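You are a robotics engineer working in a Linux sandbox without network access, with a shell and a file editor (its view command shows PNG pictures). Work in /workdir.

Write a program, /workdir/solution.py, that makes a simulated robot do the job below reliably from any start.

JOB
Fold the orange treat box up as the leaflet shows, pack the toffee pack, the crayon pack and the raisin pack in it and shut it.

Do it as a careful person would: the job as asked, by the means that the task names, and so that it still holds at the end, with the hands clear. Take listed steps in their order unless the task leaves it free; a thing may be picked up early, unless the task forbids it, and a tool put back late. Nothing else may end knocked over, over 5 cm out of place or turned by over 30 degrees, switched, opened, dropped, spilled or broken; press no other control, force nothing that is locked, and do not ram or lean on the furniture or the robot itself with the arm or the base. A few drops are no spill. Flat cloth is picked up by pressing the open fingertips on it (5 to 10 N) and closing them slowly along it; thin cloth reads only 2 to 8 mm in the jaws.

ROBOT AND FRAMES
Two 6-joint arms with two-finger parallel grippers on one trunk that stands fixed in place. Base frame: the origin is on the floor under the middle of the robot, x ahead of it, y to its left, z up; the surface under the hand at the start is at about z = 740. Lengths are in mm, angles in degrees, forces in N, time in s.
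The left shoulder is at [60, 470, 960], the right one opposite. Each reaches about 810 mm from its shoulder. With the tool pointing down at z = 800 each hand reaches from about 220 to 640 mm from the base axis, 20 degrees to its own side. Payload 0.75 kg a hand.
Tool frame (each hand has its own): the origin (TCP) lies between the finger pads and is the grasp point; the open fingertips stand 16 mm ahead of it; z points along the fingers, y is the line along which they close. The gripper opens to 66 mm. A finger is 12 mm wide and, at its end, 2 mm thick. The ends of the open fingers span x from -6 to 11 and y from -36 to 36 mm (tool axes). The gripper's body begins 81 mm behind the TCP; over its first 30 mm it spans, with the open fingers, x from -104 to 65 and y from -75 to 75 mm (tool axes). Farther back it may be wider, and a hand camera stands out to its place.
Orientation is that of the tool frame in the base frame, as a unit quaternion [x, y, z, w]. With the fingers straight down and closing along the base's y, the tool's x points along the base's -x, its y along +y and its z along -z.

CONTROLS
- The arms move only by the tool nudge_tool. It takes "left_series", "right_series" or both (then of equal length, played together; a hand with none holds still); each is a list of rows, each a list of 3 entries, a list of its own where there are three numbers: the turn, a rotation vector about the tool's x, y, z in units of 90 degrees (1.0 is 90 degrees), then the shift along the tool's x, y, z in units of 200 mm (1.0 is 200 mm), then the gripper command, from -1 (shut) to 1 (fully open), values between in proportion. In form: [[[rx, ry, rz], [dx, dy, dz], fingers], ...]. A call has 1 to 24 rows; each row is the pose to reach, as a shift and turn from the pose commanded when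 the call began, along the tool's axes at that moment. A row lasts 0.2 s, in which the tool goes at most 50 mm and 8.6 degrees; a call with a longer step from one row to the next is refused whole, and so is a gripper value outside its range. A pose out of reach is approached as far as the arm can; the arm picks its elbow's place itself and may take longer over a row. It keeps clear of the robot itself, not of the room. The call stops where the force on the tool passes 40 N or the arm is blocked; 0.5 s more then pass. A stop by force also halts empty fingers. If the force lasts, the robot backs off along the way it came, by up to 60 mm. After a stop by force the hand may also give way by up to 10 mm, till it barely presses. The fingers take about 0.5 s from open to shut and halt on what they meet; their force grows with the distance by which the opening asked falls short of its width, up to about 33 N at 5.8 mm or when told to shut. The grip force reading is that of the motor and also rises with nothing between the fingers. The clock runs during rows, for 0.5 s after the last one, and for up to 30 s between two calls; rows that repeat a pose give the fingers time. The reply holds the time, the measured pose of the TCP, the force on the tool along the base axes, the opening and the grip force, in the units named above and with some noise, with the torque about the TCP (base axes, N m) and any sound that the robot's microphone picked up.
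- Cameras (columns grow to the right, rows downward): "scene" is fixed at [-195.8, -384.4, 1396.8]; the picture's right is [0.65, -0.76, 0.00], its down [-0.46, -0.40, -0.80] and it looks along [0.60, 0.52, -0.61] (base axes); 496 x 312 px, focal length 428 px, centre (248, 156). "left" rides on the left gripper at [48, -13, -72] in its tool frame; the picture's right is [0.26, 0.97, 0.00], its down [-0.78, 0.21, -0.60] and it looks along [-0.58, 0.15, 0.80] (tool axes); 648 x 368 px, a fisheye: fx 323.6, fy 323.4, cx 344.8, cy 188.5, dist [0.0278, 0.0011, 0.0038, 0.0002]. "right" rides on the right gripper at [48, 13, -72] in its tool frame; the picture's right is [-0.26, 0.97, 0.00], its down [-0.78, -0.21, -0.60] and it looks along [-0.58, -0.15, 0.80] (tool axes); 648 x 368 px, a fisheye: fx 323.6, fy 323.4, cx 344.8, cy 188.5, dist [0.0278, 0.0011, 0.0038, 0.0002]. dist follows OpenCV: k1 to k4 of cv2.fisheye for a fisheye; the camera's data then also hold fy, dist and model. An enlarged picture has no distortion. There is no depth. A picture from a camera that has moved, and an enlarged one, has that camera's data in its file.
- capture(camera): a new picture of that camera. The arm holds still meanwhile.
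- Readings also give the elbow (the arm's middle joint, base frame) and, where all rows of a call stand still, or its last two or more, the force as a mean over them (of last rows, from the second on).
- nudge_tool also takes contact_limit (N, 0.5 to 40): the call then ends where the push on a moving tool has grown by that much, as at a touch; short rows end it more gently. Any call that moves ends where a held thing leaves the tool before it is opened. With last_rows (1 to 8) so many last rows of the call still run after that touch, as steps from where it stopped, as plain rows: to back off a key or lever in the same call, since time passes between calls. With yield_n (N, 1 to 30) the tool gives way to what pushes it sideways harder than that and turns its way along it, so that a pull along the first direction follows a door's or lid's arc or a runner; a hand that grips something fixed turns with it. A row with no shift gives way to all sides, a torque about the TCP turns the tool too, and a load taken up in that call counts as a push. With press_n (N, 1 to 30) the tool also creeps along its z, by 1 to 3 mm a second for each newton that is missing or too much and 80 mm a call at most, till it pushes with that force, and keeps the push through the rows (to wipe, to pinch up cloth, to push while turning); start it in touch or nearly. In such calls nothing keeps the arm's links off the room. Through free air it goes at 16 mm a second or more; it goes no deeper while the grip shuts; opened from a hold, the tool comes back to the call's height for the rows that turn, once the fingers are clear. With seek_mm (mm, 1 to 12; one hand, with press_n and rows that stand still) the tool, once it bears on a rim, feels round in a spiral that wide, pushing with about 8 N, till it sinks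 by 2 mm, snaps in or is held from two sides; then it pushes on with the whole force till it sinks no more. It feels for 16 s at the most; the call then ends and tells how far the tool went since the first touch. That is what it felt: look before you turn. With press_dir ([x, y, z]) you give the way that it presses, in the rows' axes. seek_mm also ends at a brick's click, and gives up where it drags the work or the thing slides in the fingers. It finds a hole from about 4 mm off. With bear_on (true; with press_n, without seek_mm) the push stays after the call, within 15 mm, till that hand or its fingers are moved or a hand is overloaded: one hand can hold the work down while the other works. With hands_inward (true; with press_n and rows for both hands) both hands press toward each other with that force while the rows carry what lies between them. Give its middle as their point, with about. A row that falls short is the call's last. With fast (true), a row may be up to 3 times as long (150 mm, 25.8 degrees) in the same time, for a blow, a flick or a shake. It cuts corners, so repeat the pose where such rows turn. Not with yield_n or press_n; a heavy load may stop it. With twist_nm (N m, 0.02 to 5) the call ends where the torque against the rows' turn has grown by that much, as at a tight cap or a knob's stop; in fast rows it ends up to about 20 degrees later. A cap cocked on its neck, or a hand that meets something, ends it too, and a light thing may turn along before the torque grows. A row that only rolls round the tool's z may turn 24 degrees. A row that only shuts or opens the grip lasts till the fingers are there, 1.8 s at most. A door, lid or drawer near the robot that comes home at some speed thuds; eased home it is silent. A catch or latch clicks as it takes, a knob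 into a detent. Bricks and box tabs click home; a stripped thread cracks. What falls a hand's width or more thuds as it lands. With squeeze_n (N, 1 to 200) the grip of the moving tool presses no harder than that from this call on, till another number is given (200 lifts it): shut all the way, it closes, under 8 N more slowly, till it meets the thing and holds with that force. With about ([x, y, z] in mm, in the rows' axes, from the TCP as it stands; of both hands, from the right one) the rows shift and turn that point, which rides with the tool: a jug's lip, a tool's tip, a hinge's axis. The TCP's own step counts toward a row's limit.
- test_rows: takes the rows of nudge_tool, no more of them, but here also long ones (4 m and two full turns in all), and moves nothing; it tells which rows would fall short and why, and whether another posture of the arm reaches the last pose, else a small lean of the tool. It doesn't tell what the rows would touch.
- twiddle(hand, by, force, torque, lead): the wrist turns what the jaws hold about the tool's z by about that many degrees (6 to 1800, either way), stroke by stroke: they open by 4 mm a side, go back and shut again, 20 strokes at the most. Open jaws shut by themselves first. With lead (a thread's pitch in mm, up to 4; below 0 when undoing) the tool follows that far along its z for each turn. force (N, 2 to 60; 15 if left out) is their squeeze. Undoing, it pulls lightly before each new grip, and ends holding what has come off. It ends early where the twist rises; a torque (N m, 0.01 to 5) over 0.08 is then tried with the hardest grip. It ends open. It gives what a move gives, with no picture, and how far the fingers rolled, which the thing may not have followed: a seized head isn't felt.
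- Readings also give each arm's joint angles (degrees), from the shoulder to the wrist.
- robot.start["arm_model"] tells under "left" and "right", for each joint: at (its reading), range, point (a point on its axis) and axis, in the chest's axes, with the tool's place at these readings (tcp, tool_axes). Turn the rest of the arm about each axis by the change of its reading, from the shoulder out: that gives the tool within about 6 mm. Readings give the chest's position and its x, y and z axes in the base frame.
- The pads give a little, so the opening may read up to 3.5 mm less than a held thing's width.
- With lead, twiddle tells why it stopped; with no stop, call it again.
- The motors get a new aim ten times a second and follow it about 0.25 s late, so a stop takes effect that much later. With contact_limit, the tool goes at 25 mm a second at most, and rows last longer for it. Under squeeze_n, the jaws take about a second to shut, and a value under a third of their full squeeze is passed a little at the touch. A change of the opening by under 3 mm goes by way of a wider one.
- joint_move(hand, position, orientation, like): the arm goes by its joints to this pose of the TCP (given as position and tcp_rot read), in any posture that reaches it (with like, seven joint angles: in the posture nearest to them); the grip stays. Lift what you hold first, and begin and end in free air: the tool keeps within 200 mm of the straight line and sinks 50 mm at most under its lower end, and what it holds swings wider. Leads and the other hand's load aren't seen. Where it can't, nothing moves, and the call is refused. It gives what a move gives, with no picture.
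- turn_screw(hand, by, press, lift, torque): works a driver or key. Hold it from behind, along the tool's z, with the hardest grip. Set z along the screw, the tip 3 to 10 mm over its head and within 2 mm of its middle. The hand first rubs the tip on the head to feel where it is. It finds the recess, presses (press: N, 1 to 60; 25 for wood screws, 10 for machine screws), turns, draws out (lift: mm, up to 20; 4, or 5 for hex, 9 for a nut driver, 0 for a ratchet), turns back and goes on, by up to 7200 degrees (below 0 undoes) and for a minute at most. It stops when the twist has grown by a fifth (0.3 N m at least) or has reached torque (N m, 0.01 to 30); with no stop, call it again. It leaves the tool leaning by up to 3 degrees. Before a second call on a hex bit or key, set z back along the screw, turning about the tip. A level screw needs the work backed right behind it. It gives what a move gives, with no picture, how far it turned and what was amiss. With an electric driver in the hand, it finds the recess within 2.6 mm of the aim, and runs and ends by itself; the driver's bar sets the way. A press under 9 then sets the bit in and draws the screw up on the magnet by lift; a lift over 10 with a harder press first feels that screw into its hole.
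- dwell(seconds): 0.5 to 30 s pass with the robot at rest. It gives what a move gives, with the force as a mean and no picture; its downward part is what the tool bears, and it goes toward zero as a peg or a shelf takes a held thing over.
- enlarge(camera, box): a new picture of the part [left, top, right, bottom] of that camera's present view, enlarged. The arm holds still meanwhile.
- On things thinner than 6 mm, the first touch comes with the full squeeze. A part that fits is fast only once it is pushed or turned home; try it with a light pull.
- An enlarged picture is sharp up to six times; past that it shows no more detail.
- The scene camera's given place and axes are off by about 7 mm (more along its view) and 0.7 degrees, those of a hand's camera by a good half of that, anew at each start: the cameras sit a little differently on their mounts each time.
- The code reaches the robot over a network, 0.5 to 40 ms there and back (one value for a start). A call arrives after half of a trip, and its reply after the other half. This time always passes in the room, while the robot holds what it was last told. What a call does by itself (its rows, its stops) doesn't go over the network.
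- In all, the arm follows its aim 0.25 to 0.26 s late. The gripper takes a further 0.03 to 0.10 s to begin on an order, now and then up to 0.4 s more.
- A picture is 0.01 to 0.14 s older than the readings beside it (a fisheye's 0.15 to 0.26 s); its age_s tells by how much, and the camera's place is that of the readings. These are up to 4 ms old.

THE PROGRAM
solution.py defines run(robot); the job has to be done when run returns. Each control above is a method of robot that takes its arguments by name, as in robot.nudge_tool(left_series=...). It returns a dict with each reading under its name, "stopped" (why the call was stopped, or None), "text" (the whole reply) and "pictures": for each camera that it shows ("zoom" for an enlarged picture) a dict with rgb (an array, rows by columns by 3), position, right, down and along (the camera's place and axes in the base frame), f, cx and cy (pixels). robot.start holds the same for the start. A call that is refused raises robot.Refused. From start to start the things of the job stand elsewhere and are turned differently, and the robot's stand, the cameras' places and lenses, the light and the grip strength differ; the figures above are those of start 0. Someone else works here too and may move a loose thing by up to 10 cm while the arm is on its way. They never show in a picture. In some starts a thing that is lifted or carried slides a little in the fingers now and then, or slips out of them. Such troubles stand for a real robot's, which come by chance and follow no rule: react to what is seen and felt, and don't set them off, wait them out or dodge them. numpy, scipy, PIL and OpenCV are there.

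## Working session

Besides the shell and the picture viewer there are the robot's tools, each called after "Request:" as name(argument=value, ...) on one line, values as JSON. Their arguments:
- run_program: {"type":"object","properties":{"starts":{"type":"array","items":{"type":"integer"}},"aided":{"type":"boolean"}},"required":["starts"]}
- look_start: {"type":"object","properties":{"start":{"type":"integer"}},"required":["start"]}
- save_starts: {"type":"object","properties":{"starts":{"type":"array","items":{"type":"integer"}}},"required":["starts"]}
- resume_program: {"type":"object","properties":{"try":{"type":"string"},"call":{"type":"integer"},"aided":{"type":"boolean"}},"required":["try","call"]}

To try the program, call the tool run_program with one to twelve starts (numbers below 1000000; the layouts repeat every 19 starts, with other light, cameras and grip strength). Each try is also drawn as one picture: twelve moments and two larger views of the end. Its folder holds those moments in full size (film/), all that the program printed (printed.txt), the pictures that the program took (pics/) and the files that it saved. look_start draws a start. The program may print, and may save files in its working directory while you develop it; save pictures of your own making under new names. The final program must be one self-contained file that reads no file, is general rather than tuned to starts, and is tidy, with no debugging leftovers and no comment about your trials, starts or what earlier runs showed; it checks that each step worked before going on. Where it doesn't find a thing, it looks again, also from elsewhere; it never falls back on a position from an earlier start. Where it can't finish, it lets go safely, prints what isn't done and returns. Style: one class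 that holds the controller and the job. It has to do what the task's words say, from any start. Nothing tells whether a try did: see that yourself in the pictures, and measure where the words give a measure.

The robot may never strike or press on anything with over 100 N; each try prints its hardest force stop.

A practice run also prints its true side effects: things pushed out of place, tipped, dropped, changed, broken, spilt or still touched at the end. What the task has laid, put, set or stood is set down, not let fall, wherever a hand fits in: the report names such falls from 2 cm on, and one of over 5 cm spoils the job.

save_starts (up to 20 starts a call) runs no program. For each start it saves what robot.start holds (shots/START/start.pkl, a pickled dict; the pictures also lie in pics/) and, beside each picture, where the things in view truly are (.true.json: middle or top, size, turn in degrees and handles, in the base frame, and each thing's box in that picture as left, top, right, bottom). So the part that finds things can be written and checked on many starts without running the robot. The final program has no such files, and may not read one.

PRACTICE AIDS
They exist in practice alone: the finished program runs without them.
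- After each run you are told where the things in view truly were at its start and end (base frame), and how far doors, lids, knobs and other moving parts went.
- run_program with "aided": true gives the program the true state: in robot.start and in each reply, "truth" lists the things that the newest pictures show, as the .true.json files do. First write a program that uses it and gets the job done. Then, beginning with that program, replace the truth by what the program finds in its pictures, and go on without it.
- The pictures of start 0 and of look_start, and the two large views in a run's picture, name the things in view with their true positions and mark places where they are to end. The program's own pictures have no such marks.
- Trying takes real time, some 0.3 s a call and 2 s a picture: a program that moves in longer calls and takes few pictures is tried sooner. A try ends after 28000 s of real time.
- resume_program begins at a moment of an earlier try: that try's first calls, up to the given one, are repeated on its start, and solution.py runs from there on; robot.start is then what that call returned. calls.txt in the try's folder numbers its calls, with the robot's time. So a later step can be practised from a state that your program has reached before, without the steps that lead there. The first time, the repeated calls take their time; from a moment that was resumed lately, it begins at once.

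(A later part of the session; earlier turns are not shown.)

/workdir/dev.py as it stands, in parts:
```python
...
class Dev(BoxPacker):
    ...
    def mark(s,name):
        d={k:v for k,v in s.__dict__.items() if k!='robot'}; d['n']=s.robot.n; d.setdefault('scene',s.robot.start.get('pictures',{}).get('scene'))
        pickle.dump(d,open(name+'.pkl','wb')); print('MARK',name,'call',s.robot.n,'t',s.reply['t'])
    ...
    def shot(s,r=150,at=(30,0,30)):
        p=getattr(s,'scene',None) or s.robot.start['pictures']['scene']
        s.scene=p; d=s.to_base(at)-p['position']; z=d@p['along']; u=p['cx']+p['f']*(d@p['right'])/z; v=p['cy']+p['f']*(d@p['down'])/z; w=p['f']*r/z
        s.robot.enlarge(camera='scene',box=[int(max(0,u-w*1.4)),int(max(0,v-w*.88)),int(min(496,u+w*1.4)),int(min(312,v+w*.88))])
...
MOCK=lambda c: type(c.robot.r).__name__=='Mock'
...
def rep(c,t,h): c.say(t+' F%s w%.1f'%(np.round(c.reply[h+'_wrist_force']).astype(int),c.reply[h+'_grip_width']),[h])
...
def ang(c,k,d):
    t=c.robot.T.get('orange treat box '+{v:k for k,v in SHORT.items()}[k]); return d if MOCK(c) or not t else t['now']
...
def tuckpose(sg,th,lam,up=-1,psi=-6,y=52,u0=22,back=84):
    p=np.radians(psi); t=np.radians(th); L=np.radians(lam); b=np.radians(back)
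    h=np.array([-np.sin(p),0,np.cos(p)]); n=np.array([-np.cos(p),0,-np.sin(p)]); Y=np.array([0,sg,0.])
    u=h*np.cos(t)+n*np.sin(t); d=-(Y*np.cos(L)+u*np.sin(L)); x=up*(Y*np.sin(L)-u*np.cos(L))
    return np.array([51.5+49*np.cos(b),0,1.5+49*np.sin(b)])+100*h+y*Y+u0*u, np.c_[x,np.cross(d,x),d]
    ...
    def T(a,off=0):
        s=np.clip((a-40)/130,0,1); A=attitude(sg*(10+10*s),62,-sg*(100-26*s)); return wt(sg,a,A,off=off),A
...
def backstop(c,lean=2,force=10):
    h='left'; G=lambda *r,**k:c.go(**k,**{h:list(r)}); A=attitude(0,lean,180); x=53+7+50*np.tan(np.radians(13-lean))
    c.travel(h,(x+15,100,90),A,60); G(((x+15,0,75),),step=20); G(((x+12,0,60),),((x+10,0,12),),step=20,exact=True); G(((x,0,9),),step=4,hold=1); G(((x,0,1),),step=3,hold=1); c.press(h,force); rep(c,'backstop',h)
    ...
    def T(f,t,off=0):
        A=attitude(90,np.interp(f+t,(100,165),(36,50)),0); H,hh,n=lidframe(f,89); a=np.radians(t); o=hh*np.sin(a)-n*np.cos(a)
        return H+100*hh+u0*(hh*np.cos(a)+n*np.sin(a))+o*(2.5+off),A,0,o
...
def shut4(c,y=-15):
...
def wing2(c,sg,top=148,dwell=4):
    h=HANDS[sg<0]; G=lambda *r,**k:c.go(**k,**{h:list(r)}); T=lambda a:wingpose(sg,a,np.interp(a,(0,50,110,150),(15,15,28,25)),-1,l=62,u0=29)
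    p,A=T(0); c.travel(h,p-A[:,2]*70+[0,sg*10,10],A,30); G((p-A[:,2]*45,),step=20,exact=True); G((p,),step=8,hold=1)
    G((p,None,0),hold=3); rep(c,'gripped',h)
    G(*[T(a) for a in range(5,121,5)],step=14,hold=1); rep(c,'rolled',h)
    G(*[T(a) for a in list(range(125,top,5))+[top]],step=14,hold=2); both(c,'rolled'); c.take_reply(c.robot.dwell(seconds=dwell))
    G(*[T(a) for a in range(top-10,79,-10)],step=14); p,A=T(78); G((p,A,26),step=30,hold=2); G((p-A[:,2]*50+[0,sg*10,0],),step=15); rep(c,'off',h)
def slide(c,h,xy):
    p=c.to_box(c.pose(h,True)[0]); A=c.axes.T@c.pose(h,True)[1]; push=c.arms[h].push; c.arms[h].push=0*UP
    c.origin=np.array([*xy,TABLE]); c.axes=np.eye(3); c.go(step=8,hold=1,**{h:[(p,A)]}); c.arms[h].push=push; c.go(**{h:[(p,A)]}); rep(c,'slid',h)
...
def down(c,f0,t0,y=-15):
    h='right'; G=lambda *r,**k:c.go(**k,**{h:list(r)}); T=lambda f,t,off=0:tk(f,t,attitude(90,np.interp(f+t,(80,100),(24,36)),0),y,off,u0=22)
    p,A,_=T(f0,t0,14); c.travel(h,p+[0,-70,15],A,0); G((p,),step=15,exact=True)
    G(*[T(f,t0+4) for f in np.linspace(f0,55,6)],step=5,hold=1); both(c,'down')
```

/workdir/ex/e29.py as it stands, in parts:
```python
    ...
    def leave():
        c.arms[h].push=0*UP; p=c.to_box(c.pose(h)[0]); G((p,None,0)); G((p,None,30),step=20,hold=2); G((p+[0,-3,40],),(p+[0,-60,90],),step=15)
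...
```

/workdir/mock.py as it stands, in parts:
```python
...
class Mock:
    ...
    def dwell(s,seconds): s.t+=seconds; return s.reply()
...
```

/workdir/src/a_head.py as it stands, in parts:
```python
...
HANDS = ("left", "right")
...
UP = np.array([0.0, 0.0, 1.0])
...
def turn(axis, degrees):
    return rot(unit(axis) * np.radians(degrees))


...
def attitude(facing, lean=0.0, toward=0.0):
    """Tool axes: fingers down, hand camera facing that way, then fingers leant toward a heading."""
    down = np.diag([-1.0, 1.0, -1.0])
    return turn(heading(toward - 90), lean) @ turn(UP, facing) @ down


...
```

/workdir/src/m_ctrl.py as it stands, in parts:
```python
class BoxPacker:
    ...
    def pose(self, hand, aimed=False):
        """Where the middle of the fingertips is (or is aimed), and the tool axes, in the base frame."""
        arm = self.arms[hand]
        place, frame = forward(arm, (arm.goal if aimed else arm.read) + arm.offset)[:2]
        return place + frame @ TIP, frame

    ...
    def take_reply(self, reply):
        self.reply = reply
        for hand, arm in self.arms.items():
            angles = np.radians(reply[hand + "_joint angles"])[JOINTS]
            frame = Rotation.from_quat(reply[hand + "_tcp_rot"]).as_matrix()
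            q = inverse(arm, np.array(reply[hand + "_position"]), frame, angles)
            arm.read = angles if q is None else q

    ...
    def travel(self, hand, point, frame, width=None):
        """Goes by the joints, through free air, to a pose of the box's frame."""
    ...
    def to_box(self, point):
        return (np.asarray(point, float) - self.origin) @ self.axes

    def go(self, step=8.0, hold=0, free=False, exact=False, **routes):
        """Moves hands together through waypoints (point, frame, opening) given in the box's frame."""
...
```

```bash
cd /workdir; for e in 23 28 29 30 40 42; do echo "## $e"; cat ex/e$e.py; done; cat mock.py; cat sh; cat des.py
```

```text
## 23
def run(robot):
    c=Dev(robot); c.cal5(); c.true_box(); h='left'
    tb=(lambda:None) if MOCK(c) else c.true_box
    drag(c,h,(362,120),0,force=15)
    pinch(c,h,(70,68),90,0,12,8,38); tb()
    pinch(c,h,(-70,68),90,0,12,8,38); tb()
    c.go(step=30,left=[((60,100,110),fork(-1,1,0,45,up=-1)[1],16),((60,100,110),fork(-1,1,90,38,up=-1)[1]),((70,110,110),fork(1,1,0,45,up=-1)[1])])
    hold(c,'right',(0,-118),attitude(0,40,90),15,via=[((0,-150,150),)],w=0); tb(); c.mark('held')
    crank(c,1,dwell=10); tb(); c.mark('wall1')
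    crank(c,-1,dwell=10); tb(); c.mark('walls')
    ear(c,-1,1,80,160); tb()
    ear(c,1,1,77,160); tb(); c.mark('lears')
    unhold(c,'right',60); c.go(step=30,right=[((0,-150,110),)])
    c.travel('left',(0,140,100),attitude(167,41,-104),0); hold(c,'left',(0,112),None,15,w=0); tb()
    ear(c,-1,-1,78,160); tb()
    ear(c,1,-1,72,160); tb(); c.mark('ears')
    earpress(c,-1); c.mark('pressed'); c.shot(110,(0,-40,30))
## 28
def run(robot):
    c=Dev(robot,state='/workdir/runs/049_start5/squeezed.pkl'); h='right'; sg=-1
    G=lambda *r,**k:c.go(**k,**{h:list(r)}); tb=(lambda:None) if MOCK(c) else c.true_box
    P=lambda z:(0,-80,z)
    c.options=dict(squeeze_n=20); c.arms[h].push=-15*UP*(not MOCK(c)); G((P(12),None,0),step=3,hold=3); rep(c,'down',h)
    c.options=dict(squeeze_n=200); G((P(18),None,0),step=3,hold=2); rep(c,'holding',h)
    unhold(c,'left',60); tb(); c.mark('right')
    def leave():
        c.arms[h].push=0*UP; p=c.to_box(c.pose(h)[0]); G((p,None,0)); G((p,None,30),step=20,hold=2); G((p+[0,-3,40],),(p+[0,-60,90],),step=15)
    side(c,1,leave=leave); c.shot(110,(0,0,30))
## 29
def run(robot):
    c=Dev(robot,state='/workdir/runs/052_start5/up.pkl'); h='right'; sg=-1
    G=lambda *r,**k:c.go(**k,**{h:list(r)}); tb=(lambda:None) if MOCK(c) else c.true_box
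    def leave():
        c.arms[h].push=0*UP; p=c.to_box(c.pose(h)[0]); G((p,None,0)); G((p,None,30),step=20,hold=2); G((p+[0,-3,40],),(p+[0,-60,90],),step=15)
    side2(c,1,leave=leave); c.go(step=30,left=[((0,200,150),)]); c.mark('tray'); c.shot(110,(0,0,50))
## 30
def run(robot):
    c=Dev(robot,state='/workdir/runs/053_start5/tray.pkl'); tb=(lambda:None) if MOCK(c) else c.true_box
    tb(); c.go(step=30,right=[((-30,-230,120),)])
    holdwall(c,1,0); p=c.to_box(c.pose('left')[0]); c.origin=np.array([360,30,TABLE]); c.axes=np.eye(3); c.go(step=8,hold=1,left=[((0,80,28),attitude(0,30,0))]); rep(c,'moved','left')
    letwall(c,1); c.go(step=30,left=[((0,230,130),)]); tb(); c.mark('moved')
    pack(c,'toffee pack',42,15); tb()
    pack(c,'raisin pack',-43,-15); tb()
    pack(c,'crayon pack',0,0); tb(); c.mark('packed'); c.shot(110,(0,0,50))
    holdfront(c,-1); tb(); tuck(c); tb(); c.mark('tuck')
    wing(c,1,120); c.go(step=30,left=[((20,190,150),)]); tb(); c.mark('lwing')
    letfront(c,-1); holdfront(c,1); tb(); wing(c,-1,120); c.go(step=30,right=[((20,-190,150),)]); letfront(c,1); c.mark('wings'); c.shot(110,(0,0,50))
## 40
def run(robot):
    c=Dev(robot,state='/workdir/runs/054_start5/moved.pkl'); tb=(lambda:None) if MOCK(c) else c.true_box
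    def where():
        for n in ('toffee','crayon','raisin'): print('  ',n,c.to_box(c.robot.T[n+' pack']['centre']),end='')
        print()
    pack(c,'crayon pack',0,0); tb()
    pack(c,'toffee pack',42,15); tb(); where()
    pack(c,'raisin pack',-42,-15); tb(); where(); c.mark('packed')
    holdfront(c,-1); tb(); tuck(c); tb()
    wing(c,1,120); c.go(step=30,left=[((20,190,150),)]); tb()
    letfront(c,-1); holdfront(c,1); tb(); wing(c,-1,110,True); letfront(c,1); tb(); where(); c.mark('grip')
    swing2(c,-1); tb(); c.mark('handed'); A=attitude(0,35,-90)
    c.go(step=8,hold=1,left=[(lidtip(p,A,35),A) for p in (60,66,72)],right=[((-60,-200,130),attitude(0,30,0))]); both(c,'pressed')
    p=c.to_box(c.pose('left')[0]); c.go(step=15,left=[(p+[0,0,8],),(p+[20,20,80],)]); tb(); both(c,'free'); c.mark('free')
    backstop(c); tb(); c.mark('stop'); shut3(c,ang(c,'LID',50)+ang(c,'B',90)-90,ang(c,'TK',35)); c.shot(110,(0,0,50))
## 42
def run(robot):
    c=Dev(robot,state='/workdir/runs/065_start5/packed.pkl'); tb=(lambda:None) if MOCK(c) else c.true_box
    c.go(step=30,right=[((-20,-220,130),)])
    holdfront(c,1); slide(c,'left',(368,-25)); tb(); wing2(c,-1); c.go(step=30,right=[((-20,-170,150),)])
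    slide(c,'left',(378,38)); letfront(c,1); c.go(step=30,left=[((-20,190,150),)]); tb()
    holdfront(c,-1); tb(); wing2(c,1); tb(); c.mark('wings')
    tuck2(c,lambda:letfront(c,-1)); tb(); c.mark('swung'); c.travel('left',(40,170,120),attitude(0,10,-90),60)
    down(c,ang(c,'LID',38)-2,ang(c,'TK',48)); tb(); c.mark('handed')
    backstop(c); tb(); c.mark('stop'); shut4(c); c.shot(110,(0,0,50))
import sys,pickle,json,runpy,os,copy,numpy as np
from scipy.spatial.transform import Rotation as Rot
GAP=float(os.environ.get('GAP',20))
class Mock:
    class Refused(Exception): pass
    def __init__(s,G,n,state=None):
        s.G=G; s.start=pickle.load(open(f'/workdir/shots/{n}/start.pkl','rb')); T={}
        for c in ['scene','left','right']:
            for t in json.load(open(f'/workdir/shots/{n}/pics/000_{c}.true.json'))['things']: T[t['name']]=t
        s.start['truth']=list(T.values()); s.t=0; s.calls=0; s.pics=0
        s.arms={h:G['make_arm'](s.start,h) for h in('left','right')}; s.q={h:a.rest.copy() for h,a in s.arms.items()}; s.c=copy.deepcopy(s.q); s.w={h:66 for h in s.q}
        s.qlog=[]; s.off={h:np.zeros(6) for h in s.q}
    def sync(s,dev):
        for h,a in dev.arms.items(): s.q[h]=a.read.copy(); s.c[h]=a.sent.copy(); s.off[h]=a.offset
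    def nudge_tool(s,**kw):
        G=s.G
        H=[h for h in s.q if kw.get(h+'_series') is not None]; base={h:G['forward'](s.arms[h],s.c[h])[:2] for h in H}
        n=len(kw[H[0]+'_series']); assert 1<=n<=24; gaps=[]; low=plat=buck=999
        for k in range(n):
            for h in H:
                r,d,g=kw[h+'_series'][k]; a=s.arms[h]; p0,r0=base[h]
                assert -1<=g<=1
                s.c[h]=G['inverse'](a,p0+r0@np.array(d)*200,r0@G['rot'](np.array(r)*np.pi/2),s.c[h]); s.w[h]=(g+1)*33
                s.q[h]=np.clip(s.q[h],s.c[h]+G['JOINT_LAG'][1],s.c[h]+G['JOINT_LAG'][0])
                s.qlog.append((h,s.q[h].copy()))
            for h in H:
                p,r,J,_=G['forward'](s.arms[h],s.c[h]+s.off[h]); P=G['block_points'](G['HAND_BLOCKS'])@r.T+p
                low=min(low,P[:,2].min()-740); plat=min(plat,np.maximum(P[:,0]-160,P[:,2]-830).min())
                F=J[4]+np.linspace(0,1,8)[:,None]*(J[2]-J[4]); buck=min(buck,np.maximum(430-P[:,1],P[:,2]-885).min(),np.maximum(430-F[:,1],F[:,2]-885).min()-35)
            gaps.append(G['arm_gap'](s.arms,{h:s.c[h]+s.off[h] for h in s.c},s.w))
        if min(gaps)<GAP: print('   GAP call',s.calls+1,np.round(gaps).astype(int))
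        if low<-6 or plat<12 or buck<0: print('   ROOM call',s.calls+1,'table %.0f platform %.0f bucket %.0f'%(low,plat,buck))
        s.t+=n*.2+.5; s.calls+=1
        return s.reply()
    def joint_move(s,hand,position,orientation,like):
        s.c[hand]=np.radians(np.delete(like,2)); s.q[hand]=s.c[hand].copy(); s.t+=3; s.calls+=1; return s.reply()
    def reply(s):
        o=dict(stopped=None,text='t: 0',t=round(s.t,1),truth=s.start['truth'])
        for h,q in s.q.items():
            p,r=s.G['forward'](s.arms[h],q)[:2]
            o[h+'_position']=p; o[h+'_tcp_rot']=Rot.from_matrix(r).as_quat(); o[h+'_joint angles']=np.insert(np.degrees(q),2,0); o[h+'_wrist_force']=[0,0,0]; o[h+'_wrist_torque']=[0,0,0]; o[h+'_grip_width']=s.w[h]; o[h+'_gripper_force']=0
        return o
    def dwell(s,seconds): s.t+=seconds; return s.reply()
    def capture(s,camera): s.pics+=1; return dict(text='taken',stopped=None,pictures={camera:s.start['pictures'][camera]})
    def enlarge(s,camera,box): s.pics+=1; return dict(text='taken',stopped=None,pictures={'zoom':s.start['pictures'][camera]})
if __name__=='__main__':
    os.makedirs('/tmp/m',exist_ok=True); os.chdir('/tmp/m')
    G=runpy.run_path('/workdir/solution.py')
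    m=Mock(G,int(sys.argv[1]) if len(sys.argv)>1 else 5)
    G['run'](m)
    print('mock ok t=%.0f calls=%d pics=%d'%(m.t,m.calls,m.pics))
    for h in m.q:
        Q=np.degrees([q for k,q in m.qlog if k==h])
        if len(Q): print(h,Q.min(0).round(),Q.max(0).round())
#!/bin/bash
cut -c1-235 $(/workdir/last)/printed.txt | sed 's/ [lr][fb]e=89//g; s/ [lr]o=[89][09]//g; s/ lt=80//; s/ li=9[89]//; s/ rt=87//; s/ ri=92//' | tail -${1:-40}
import pickle,numpy as np
exec(open('/workdir/src/a_head.py').read()+open('/workdir/src/b_box.py').read())
np.set_printoptions(precision=0,suppress=True,linewidth=200)
def _pts(o):
    lo,hi=o.min(0),o.max(0); G=np.stack(np.meshgrid(np.arange(lo[0],hi[0],4),np.arange(lo[1],hi[1],4)),-1).reshape(-1,2)
    G=G[[cv2.pointPolygonTest(o.astype(np.float32),(float(x),float(y)),False)>0 for x,y in G]]
    E=np.concatenate([a+(b-a)*np.linspace(0,1,2+int(np.linalg.norm(b-a)/2))[:,None] for a,b in zip(o,np.roll(o,-1,0))])
    P=np.r_[G,E]; return np.c_[P,np.full(len(P),1.5)]
PTS={k:_pts(p.outline) for k,p in PANELS.items()}
def finger_sd(P,w):
    x,y,z=P[:,0],np.abs(P[:,1])-w/2,16-P[:,2]
    d=np.stack([-z,z-89,np.maximum((-1.7-z*.364-x)*.94,-27-x),np.maximum((x-8.7-z*.26)*.97,x-28),(np.maximum(z-25,0)*.09-y) if w>1 else -99+0*y,np.maximum((y-2-z*.416)*.923,y-27)],1)
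    return d.max(1)
def gaps(tip,A,w,ang,skip=()):
    F=folded(ang); o=np.array(tip,float)-A@TIP; out={'f':(99,''),'b':(99,'')}
    for k,P in PTS.items():
        if k in skip: continue
        Q=(P@F[k][0].T+F[k][1]-o)@A; d=finger_sd(Q,w); i=d.argmin()
        out['f']=min(out['f'],(d[i]-1.5,k+'@%d'%(16-Q[i,2])))
        bs=[gap_to_blocks(Q,HAND_BLOCKS[j:j+1]) for j in range(5)]
        out['b']=min(out['b'],(min(bs)-1.5,k+':'+['rail','mot','d405','cam','wrist'][int(np.argmin(bs))]))
    return out
S=pickle.load(open('/workdir/shots/5/start.pkl','rb')); AR={h:make_arm(S,h) for h in HANDS}
def ikq(h,tip,R,flip=False):
    a=AR[h]
    for q4,q6 in ((0,0),(1.4,0),(-1.4,0),(0,2),(0,-2),(1.4,2),(1.4,-2),(-1.4,2),(-1.4,-2)):
        q=inverse(a,tip-R@TIP,R,np.array([a.rest[0],.6,1.6,q4,-1 if flip else 1.,q6]))
        if q is not None:
            q=(q+np.pi)%(2*np.pi)-np.pi
            if (q[4]>0)!=flip: return q
def room(h,tip,A,org=(370,108),th=0):
    B=turn(UP,th); t=B@np.array(tip,float)+[*org,740]; R=B@A; q=ikq(h,t,R)
    if q is None: return None
    p,r,J,_=forward(AR[h],q); P=block_points(HAND_BLOCKS)@r.T+p; F=J[4]+np.linspace(0,1,8)[:,None]*(J[2]-J[4])
    return np.degrees(q),P[:,2].min()-740,np.maximum(P[:,0]-160,P[:,2]-830).min(),min(np.maximum(430-P[:,1],P[:,2]-885).min(),np.maximum(430-F[:,1],F[:,2]-885).min()-35)
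def line(tag,h,tip,A,w,ang,skip=(),**k):
    g=gaps(tip,A,w,ang,skip); r=room(h,tip,A,**k)
    print(tag,np.array(tip,float),'w%.0f'%w,'f %.0f %s | b %.0f %s |'%(*g['f'],*g['b']),'UNREACH' if r is None else 'q%s t%.0f p%.0f k%.0f'%r)
def earpt(e,sg,phi,a,A,r=33,s=11,more=0):
    p=np.radians(phi); hh=np.array([e*np.cos(p),0,np.sin(p)]); n=np.array([-e*np.sin(p),0,np.cos(p)]); Y=np.array([0,sg,0.])
    a=np.radians(a); u=Y*np.cos(a)+n*np.sin(a); o=Y*np.sin(a)-n*np.cos(a)
    q=np.array([e*51.5,sg*80,1.5])+s*hh+r*u+o*(1.5+5.5*abs(o@A[:,0])+2*abs(o@A[:,1])+more); q[2]=max(q[2],16); return q
def margin(h,tip,A,w,ang,skip=(),fing=None,org=(370,108)):
    r=room(h,tip,A,org=org)
    if r is None: return -99
    q,t,p,k=r; m=min(abs(q[4])-6,t-5,p-20,k+8,(170-abs(q[5]))*.7,(170-abs(q[3]))*.7,(68-q[1])*2,122-q[4])
    if m<0: return m
    g=gaps(tip,A,w,ang,skip); m=min(m,g['b'][0])
    if fing is not None: m=min(m,(g['f'][0]+fing)*5)
    return m
def search(f,lo,hi,n=400,seed=0,top=3):
    rg=np.random.default_rng(seed); lo,hi=np.array(lo,float),np.array(hi,float); R=[]
    def ev(x):
        m=99; bar=max([r[0] for r in R],default=-99)-12
        for v in f(x):
            m=min(m,v)
            if m<bar: break
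        return m
    for k in range(n): x=rg.uniform(lo,hi); R.append((ev(x),tuple(x)))
    R.sort(reverse=True); out=[]
    for m,x in R:
        if all(np.abs((np.array(x)-o[1])/(hi-lo+1e-9)).max()>.15 for o in out): out.append([m,np.array(x)])
        if len(out)==top: break
    for o in out:
        for k in range(60):
            x=np.clip(o[1]+rg.normal(size=len(lo))*(hi-lo)*.04*(1-k/70),lo,hi); m=99
            for v in f(x):
                m=min(m,v)
                if m<o[0]: break
            if m>o[0]: o[:]=m,x
        print('  ',o[1],'%.0f'%o[0])
```

```bash
cd /workdir; ./sh 45; ls runs/068_start5 runs/065_start5
```

```text
253 slid F[ 3 -5  4] w2.2 L[-55.8  23.3  32.6] e[-0.8  1.3 -1.4] box[-4.  2.  2.] 0 t0 F=89 B=84 LID~84
259 gripped F[5 4 1] w1.9 R[  62.6 -100.7  112.6] e[-0.5  0.3  0.7] box[0. 1. 2.] 0 t1 F=88 B=84
261 rolled F[-5 -4 -1] w1.9 R[ 33.8 -52.9 112.9] e[-4.4  4.6 -1.6] box[0. 3. 2.] 0 t0 F=88 LID=4 rw=120 B~84
262 rolled F[1 0 6][-4 -7  1] L[-52.9  23.7  32.6] e[-1.9  3.7 -1.4] R[ 47.6 -45.4 113.8] e[-0.2  2.   0.3] box[-1.  1.  1.] -1 t0 F=88 B=83 TK=-20 rw=145
266 off F[ 2  4 -2] w25.6 R[ 23.6 -90.3 169.1] e[1.3 1.5 6. ] box[-1.  2.  2.] -1 t0 F=88 B=83 TK=-8 rw=84 LID~83
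269 slid F[ 1 -5 14] w2.2 L[-52.2  22.3  32.4] e[-1.2  2.3 -1.6] box[1. 0. 2.] -1 t0 F=88 B=83
281 holding F[3 5 4] w2.6 R[-55.7 -24.6  34.4] e[-0.7 -2.6  0.4] box[-4. -3.  2.] 1 t0 F=88 B=83 rw=84 LID~83
288 gripped F[ 1 -2  0] w1.9 L[ 62.5 100.5 112.1] e[-0.6 -0.5  0.2] box[ 0. -1.  2.] 0 t0 F=88 B=83 TK=-8
290 rolled F[-4  6  0] w1.9 L[ 35.2  55.6 113.9] e[-2.9 -1.9 -0.6] box[ 1. -2.  2.] 0 t0 F=88 LID=4 TK=-8 lw=120 B~84
291 rolled F[-4  8  0][0 0 3] L[ 49.   46.9 114.7] e[ 1.2 -0.6  1.2] R[-51.3 -23.8  34.4] e[ 0.  -5.8  0.4] box[ 1. -2.  1.] 1 t0 F=88 B=83 TK=-24 lw=146
295 off F[ 2 -2 -1] w25.9 L[ 20.4  91.2 163.2] e[-1.9 -0.6  0.1] box[ 0. -2.  1.] 1 t0 F=88 B=83 TK=-11 lw=85 rw=84 LID~82
MARK wings call 295 t 537.8
301 gripped F[ 1 -2 -1] w1.9 L[ 68.7  54.3 171.5] e[-0.6 -0.7 -0.1] box[0. 0. 2.] 0 t0 F=88 B=83 TK=-3 lw=85
302 rolled F[-4 -2  2] w1.9 L[ 42.2  51.2 149.1] e[-2.9 -3.8  0.9] box[ 1. -2.  2.] -2 t0 F=88 B=83 LID=3 TK=95 lw=85
306 alone F[ 2 -2  0] w1.9 L[ 34.7  53.2 156. ] e[ 0.3 -1.8  1.9] box[ 1. -0.  2.] -1 t1 LID=5 TK=79 lw=85 rw=78 F~87
MARK tuck call 306 t 560.5
307 phi 20 F[1 1 6] w1.9 L[ -1.  53. 144.] e[ 1.1 -2.   1.3] box[-3.  0.  1.] -5 t0 LID=15 TK=78 lw=85 rw=78 F~88
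308 phi 40 F[ 1 -3 12] w1.9 L[-27.5  53.1 126.7] e[ 3.6 -1.9  6.6] box[-7. -5.  2.] -10 t1 LID=32 TK=75 rt=96 lw=85 rw=78 F~87
309 phi 64 F[ 4  8 32] w2.2 L[-29.2  52.4 117.9] e[24.4 -2.6 36.5] box[-14.  -4.   2.] -10 t0 LID=32 TK=96 rt=97 lw=85 rw=77 F~88
310 back F[ 1 -2  0] w1.9 L[-35.9  50.5 131.4] e[-1.3 -4.5  9.7] box[-13.  -6.   2.] -5 t0 LID=31 TK=67 rt=95 lw=85 rw=77 F~88
311 open F[ 2 -2 -3] w33.9 L[-36.9  52.7 140. ] e[-0.7 -2.3  3.6] box[-10.  -6.   2.] -6 t0 LID=15 TK=52 rt=95 ri=84 lw=85 rw=77 F~88
312 off F[ 2 -1 -3] w33.9 L[-34.5 114.1 206.7] e[ 0.2 -0.9  4.3] box[-10.  -6.   2.] -6 t0 F=88 LID=15 TK=52 rt=95 ri=84 lw=85 rw=77 B~92
MARK swung call 312 t 572.6
321 down F[-1  1  0][0 0 2] L[ 43.2 167.8 121.9] e[ 3.2 -2.2  1.9] R[-48.4 -13.2 105.3] e[1.6 1.8 3.3] box[-4.  1.  2.] -1 t0 F=88 LID=13 TK=52 rt=95 ri=84 lw=85 rw=76
MARK handed call 321 t 593.5
Traceback (most recent call last):
  File "solution.py", line 934, in run
    backstop(c); tb(); c.mark('stop'); shut4(c); c.shot(110,(0,0,50))
    ~~~~~~~~^^^
  File "solution.py", line 854, in backstop
    c.travel(h,(x+15,100,90),A,60); G(((x+15,0,75),),step=20); G(((x+12,0,60),),((x+10,0,12),),step=20,exact=True); G(((x,0,9),),step=4,hold=1); G(((x,0,1),),step=3,hold=1); c.press(h,force); rep(c,'backstop',h)
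                                                               ~^^^^^^^^^^^^^^^^^^^^^^^^^^^^^^^^^^^^^^^^^^^^^^^^^^
  File "solution.py", line 853, in <lambda>
    h='left'; G=lambda *r,**k:c.go(**k,**{h:list(r)}); A=attitude(0,lean,180); x=53+7+50*np.tan(np.radians(13-lean))
                              ~~~~^^^^^^^^^^^^^^^^^^^
  File "solution.py", line 375, in go
    paths[hand] = self.plan(hand, poses, step)
                  ~~~~~~~~~^^^^^^^^^^^^^^^^^^^
  File "solution.py", line 309, in plan
    raise GiveUp("the %s hand cannot reach %s" % (hand, np.round(to_tip)))
<run_path>.GiveUp: the left hand cannot reach [439.  22. 752.]
runs/065_start5:
calls.txt
down.pkl
film
film.png
free.pkl
grip.pkl
handed.pkl
packed.pkl
printed.txt
solution.py
stop.pkl

runs/068_start5:
calls.txt
film
film.png
handed.pkl
printed.txt
solution.py
swung.pkl
tuck.pkl
wings.pkl
```

```bash
cd /workdir; cat >> dev.py <<'EOF'
def holdfront(c,sg,push=8):
    h=HANDS[sg<0]; G=lambda *r,**k:c.go(**k,**{h:list(r)}); A=turn((0,1,0),-8)@attitude(sg*90,42,-sg*90); p=np.array([-55,sg*22,34])
    c.travel(h,p+[-9,sg*50,75],A,30); G((p+[-4,sg*20,35],),step=20,exact=True); G((p,),step=10)
    c.options=dict(squeeze_n=200); G((p,None,0),hold=3); c.arms[h].push=-push*UP*(not MOCK(c)); G((p,None,0)); rep(c,'holding',h)
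def letfront(c,sg):
    h=HANDS[sg<0]; G=lambda *r,**k:c.go(**k,**{h:list(r)})
    c.arms[h].push=0*UP; p=c.to_box(c.pose(h)[0]); G((p,None,0)); G((p,None,26),step=20,hold=2); G((p+[-5,sg*20,32],),(p+[-22,sg*100,70],),step=15)
def tuck3(c,leave,top=102,end=68):
    h='left'; G=lambda *r,**k:c.go(**k,**{h:list(r)}); T=lambda a:tuckpose(1,a,np.interp(a,(0,60,100),(30,18,14)),y=55)
    p,A=T(0); c.travel(h,p-A[:,2]*60+[0,0,20],A,30); G((p-A[:,2]*45,),step=20,exact=True); G((p,),step=8,hold=1)
    G((p,None,0),hold=3); rep(c,'gripped',h)
    G(*[T(a) for a in range(5,top+1,5)],step=14,hold=3); rep(c,'rolled',h)
    S=lambda f,t:tuckpose(1,t,np.interp(f,(-6,35,62),(14,5,-6)),y=55,psi=f,back=np.interp(f,(-6,20),(84,87)))
    G(S(-6,85),S(-4,72),step=10); leave(); rep(c,'alone',h); c.mark('tuck'); c.arms[h].push=-3*UP*(not MOCK(c))
    for lo,hi in ((0,20),(24,36),(40,52),(56,end)):
        G(*[S(f,np.interp(f,(0,end),(72,50))) for f in range(lo,hi+1,4)],step=8,hold=1); rep(c,'phi %d'%hi,h)
    c.take_reply(c.robot.dwell(seconds=4)); c.mark('low')
    c.arms[h].push=0*UP; G(*[S(f,50) for f in (62,56,50)],step=8,hold=1); rep(c,'back',h)
    p,A=S(48,48); o=A[:,1]*np.sign(A[2,1]); G((p+o*5,A,14),(p+o*12,A,30),step=8,hold=2); rep(c,'open',h); G((p+o*12+[0,38,0],),(p+[0,60,80],),step=12); rep(c,'off',h)
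EOF
cat > ex/e43.py <<'EOF'
def run(robot):
    c=Dev(robot,state='/workdir/runs/065_start5/packed.pkl'); tb=(lambda:None) if MOCK(c) else c.true_box
    c.go(step=30,right=[((-20,-220,130),)])
    for n in ('toffee','crayon','raisin'): print('  ',n,c.to_box(c.robot.T[n+' pack']['centre']),end='')
    holdfront(c,1); slide(c,'left',(368,-25)); tb(); wing2(c,-1,153,8); c.go(step=30,right=[((-20,-170,150),)])
    slide(c,'left',(378,55)); letfront(c,1); c.go(step=30,left=[((-20,190,150),)]); tb()
    holdfront(c,-1); tb(); wing2(c,1,153,8); tb(); c.mark('wings')
    tuck3(c,lambda:letfront(c,-1)); tb(); c.mark('swung'); c.travel('left',(40,170,120),attitude(0,10,-90),60)
    down(c,ang(c,'LID',45)-2,ang(c,'TK',48)); tb(); c.mark('handed')
    backstop(c); tb(); c.mark('stop'); shut4(c); c.shot(110,(0,0,50))
EOF
./b ex/e43.py; python3 mock.py 5 | grep -v '^[0-9]'
```

```text
   toffee [ -31.5 -199.5    9. ]   crayon [ 172.5 -145.     8. ]   raisin [ 150.2 -220.7    9. ]251 holding F[0 0 0] w0.0 L[-55.1  22.3  33.6] e[-0.1  0.3 -0.4] box[35. 56.  1.] 1 t0 
MARK wings call 291 t 103.9
MARK tuck call 300 t 124.4
MARK low call 305 t 135.0
MARK swung call 308 t 140.9
MARK handed call 313 t 155.8
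MARK stop call 319 t 164.0
MARK entered call 327 t 173.6
MARK home call 332 t 186.5
mock ok t=200 calls=88 pics=1
left [  18.    3.   37.  -41.   17. -106.] [ 57.  63. 139. 121.  94. 116.]
right [ 33.   6.  35. -60.  18. -57.] [ 79.  60. 123.  87. 102. 118.]
```

Request:
resume_program(try="runs/065_start5", call=242, aided=true)

```text
start 5: the program crashed; ended at 608 s after 82 calls; force stops 0; side effects: treat box flap is still touched; crayon pack was let fall 3 cm into its place; picture: runs/069_start5/film.png
truly, at the start (base frame, mm): orange treat box middle [399.0, 89.0, 741.0], turned -88.0 degrees; toffee pack middle [337.0, -168.0, 749.0], turned -99.0 degrees; orange treat box inside top [403.0, 89.0, 743.0], turned -88.0 degrees; crayon pack middle [540.0, -110.0, 748.0], turned -93.0 degrees; raisin pack middle [519.0, -186.0, 749.0], turned -90.0 degrees; orange treat box back wall middle [475.0, 91.0, 741.0], turned to -0.0 degrees (shut 90.0, open 0.0); orange treat box front wall middle [323.0, 86.0, 741.0], turned to 0.0 degrees (shut 90.0, open 0.0); orange treat box left outer wall middle [395.0, 197.0, 741.0], turned to -0.0 degrees (shut 90.0, open 0.0); orange treat box left back ear middle [470.0, 193.0, 741.0], turned to 0.0 degrees (shut 90.0, open 0.0); orange treat box left front ear middle [321.0, 188.0, 741.0], turned to -0.0 degrees (shut 90.0, open 0.0); orange treat box left wall top middle [394.0, 224.0, 741.0], turned to -0.0 degrees (shut 90.0, open 0.0); orange treat box right outer wall middle [403.0, -19.0, 741.0], turned to -0.0 degrees (shut 90.0, open 0.0); orange treat box left inner wall middle [393.0, 251.0, 741.0], turned to 0.0 degrees (shut 90.0, open 0.0); orange treat box right back ear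 middle [477.0, -11.0, 741.0], turned to 0.0 degrees (shut 90.0, open 0.0); orange treat box right front ear middle [328.0, -16.0, 741.0], turned to -0.0 degrees (shut 90.0, open 0.0); orange treat box lid middle [549.0, 94.0, 741.0], turned to -0.0 degrees (shut 90.0, open 0.0)
truly, at the end (base frame, mm): orange treat box middle [362.0, 40.0, 741.0], turned -104.0 degrees; toffee pack middle [377.0, 80.0, 752.0], turned -105.0 degrees; orange treat box inside top [366.0, 39.0, 743.0], turned -104.0 degrees; crayon pack middle [538.0, -112.0, 748.0], turned -97.0 degrees; raisin pack middle [351.0, -8.0, 752.0], turned -105.0 degrees; orange treat box tuck flap middle [309.0, 53.0, 839.0], turned to 47.1 degrees (shut 90.0, open 0.0); orange treat box lid middle [369.0, 38.0, 817.0], turned to 56.0 degrees (shut 90.0, open 0.0); orange treat box front wall middle [309.0, 53.0, 766.0], turned to 84.2 degrees (shut 90.0, open 0.0); orange treat box right lid wing middle [342.0, -30.0, 803.0], turned to 88.2 degrees (shut 90.0, open 0.0); orange treat box left lid wing middle [377.0, 111.0, 803.0], turned to 87.9 degrees (shut 90.0, open 0.0); orange treat box left wall top middle [381.0, 117.0, 791.0], turned to 80.1 degrees (shut 90.0, open 0.0); orange treat box right wall top middle [342.0, -38.0, 790.0], turned to 92.6 degrees (shut 90.0, open 0.0); orange treat box right front ear middle [311.0, -30.0, 767.0], turned to 89.4 degrees (shut 90.0, open 0.0); orange treat box left outer wall middle [382.0, 121.0, 766.0], turned to 89.5 degrees (shut 90.0, open 0.0); orange treat box left inner wall middle [380.0, 114.0, 768.0], turned to 98.9 degrees (shut 90.0, open 0.0); orange treat box right inner wall middle [343.0, -34.0, 766.0], turned to 86.6 degrees (shut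 90.0, open 0.0)
truly, parts that move: orange treat box back wall turns from 90 (shut) to 0 (open) degrees: -0 at the start, -0 to 83.7 on the way, 83.3 at the end; orange treat box front wall turns from 90 (shut) to 0 (open) degrees: 0 at the start, 0 to 84.2 on the way, 84.2 at the end; orange treat box left outer wall turns from 90 (shut) to 0 (open) degrees: -0 at the start, -0 to 89.5 on the way, 89.5 at the end; orange treat box left back ear turns from 90 (shut) to 0 (open) degrees: 0 at the start, 0 to 0 on the way, 0 at the end; orange treat box left front ear turns from 90 (shut) to 0 (open) degrees: -0 at the start, -0 to 89.4 on the way, 89.4 at the end; orange treat box left wall top turns from 90 (shut) to 0 (open) degrees: -0 at the start, -0 to 80.1 on the way, 80.1 at the end; orange treat box right outer wall turns from 90 (shut) to 0 (open) degrees: -0 at the start, -0 to 89.4 on the way, 89.4 at the end; orange treat box left inner wall turns from 90 (shut) to 0 (open) degrees: 0 at the start, 0 to 99 on the way, 98.9 at the end
87 lw=82 rw=81 F~83
309 phi 36 F[ 3 -1  7] w1.9 L[-26.6  52.6 130. ] e[-0.  -2.4  1.1] box[-6. -6.  2.] -11 t1 LID=34 TK=60 lfe=89 rfe=89 lo=90 lt=80 li=99 ro=89 rt=88 lw=84 rw=81 F~83
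310 phi 52 F[2 1 2] w2.2 L[-43.5  53.2 108.1] e[ 2.2 -1.8  2.6] box[-13. -11.   2.] -17 t1 F=84 LID=50 TK=56 lfe=89 rfe=89 lo=90 lt=80 li=99 rt=93 lw=87 rw=87
311 phi 68 F[-2  3  4] w2.2 L[-59.9  53.5  74.5] e[-1.8 -1.5 -3.1] box[-12. -13.  11.] -20 t7 F=84 LID=78 TK=36 lfe=89 rfe=89 lo=90 lt=80 li=99 rt=93 lw=88 rw=88
MARK low call 312 t 582.0
313 back F[ 3 -2 -1] w1.9 L[-45.1  52.3 114.8] e[-0.9 -2.7  3.9] box[-14. -10.   2.] -15 t1 LID=47 TK=51 lfe=89 rfe=89 lo=90 lt=80 li=99 ro=89 rt=93 lw=88 rw=88 F~84
314 open F[ 3  0 -3] w29.8 L[-43.   52.1 131.1] e[ 0.3 -2.9  4.1] box[-14. -10.   1.] -15 t0 LID=45 TK=47 lfe=89 rfe=89 lo=90 lt=80 li=99 ro=89 rt=93 lw=88 rw=88 F~84
315 off F[ 3 -1 -2] w29.8 L[-42.8 112.2 199.3] e[-0.7 -2.8  4.2] box[-14. -10.   1.] -15 t0 F=84 LID=45 TK=47 rfe=89 rbe=89 lt=80 ro=89 rt=93 ri=87 lw=88 rw=88 B~92
MARK swung call 315 t 588.1
323 down F[-2  2  0][1 2 2] L[ 41.6 168.1 119. ] e[ 1.6 -1.9 -1. ] R[-50.  -14.5 101.9] e[ 0.4  0.5 -2. ] box[0. 0. 1.] 0 t0 F=84 LID=56 TK=47 lfe=89 rfe=89 lt=80 ro=89 rt=93 ri=87 lw=88 rw=88
MARK handed call 323 t 606.4
Traceback (most recent call last):
  File "solution.py", line 954, in run
    backstop(c); tb(); c.mark('stop'); shut4(c); c.shot(110,(0,0,50))
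    ~~~~~~~~^^^
  File "solution.py", line 854, in backstop
    c.travel(h,(x+15,100,90),A,60); G(((x+15,0,75),),step=20); G(((x+12,0,60),),((x+10,0,12),),step=20,exact=True); G(((x,0,9),),step=4,hold=1); G(((x,0,1),),step=3,hold=1); c.press(h,force); rep(c,'backstop',h)
                                    ~^^^^^^^^^^^^^^^^^^^^^^^^
  File "solution.py", line 853, in <lambda>
    h='left'; G=lambda *r,**k:c.go(**k,**{h:list(r)}); A=attitude(0,lean,180); x=53+7+50*np.tan(np.radians(13-lean))
                              ~~~~^^^^^^^^^^^^^^^^^^^
  File "solution.py", line 375, in go
    paths[hand] = self.plan(hand, poses, step)
                  ~~~~~~~~~^^^^^^^^^^^^^^^^^^^
  File "solution.py", line 309, in plan
    raise GiveUp("the %s hand cannot reach %s" % (hand, np.round(to_tip)))
<run_path>.GiveUp: the left hand cannot reach [444.  20. 815.]
```

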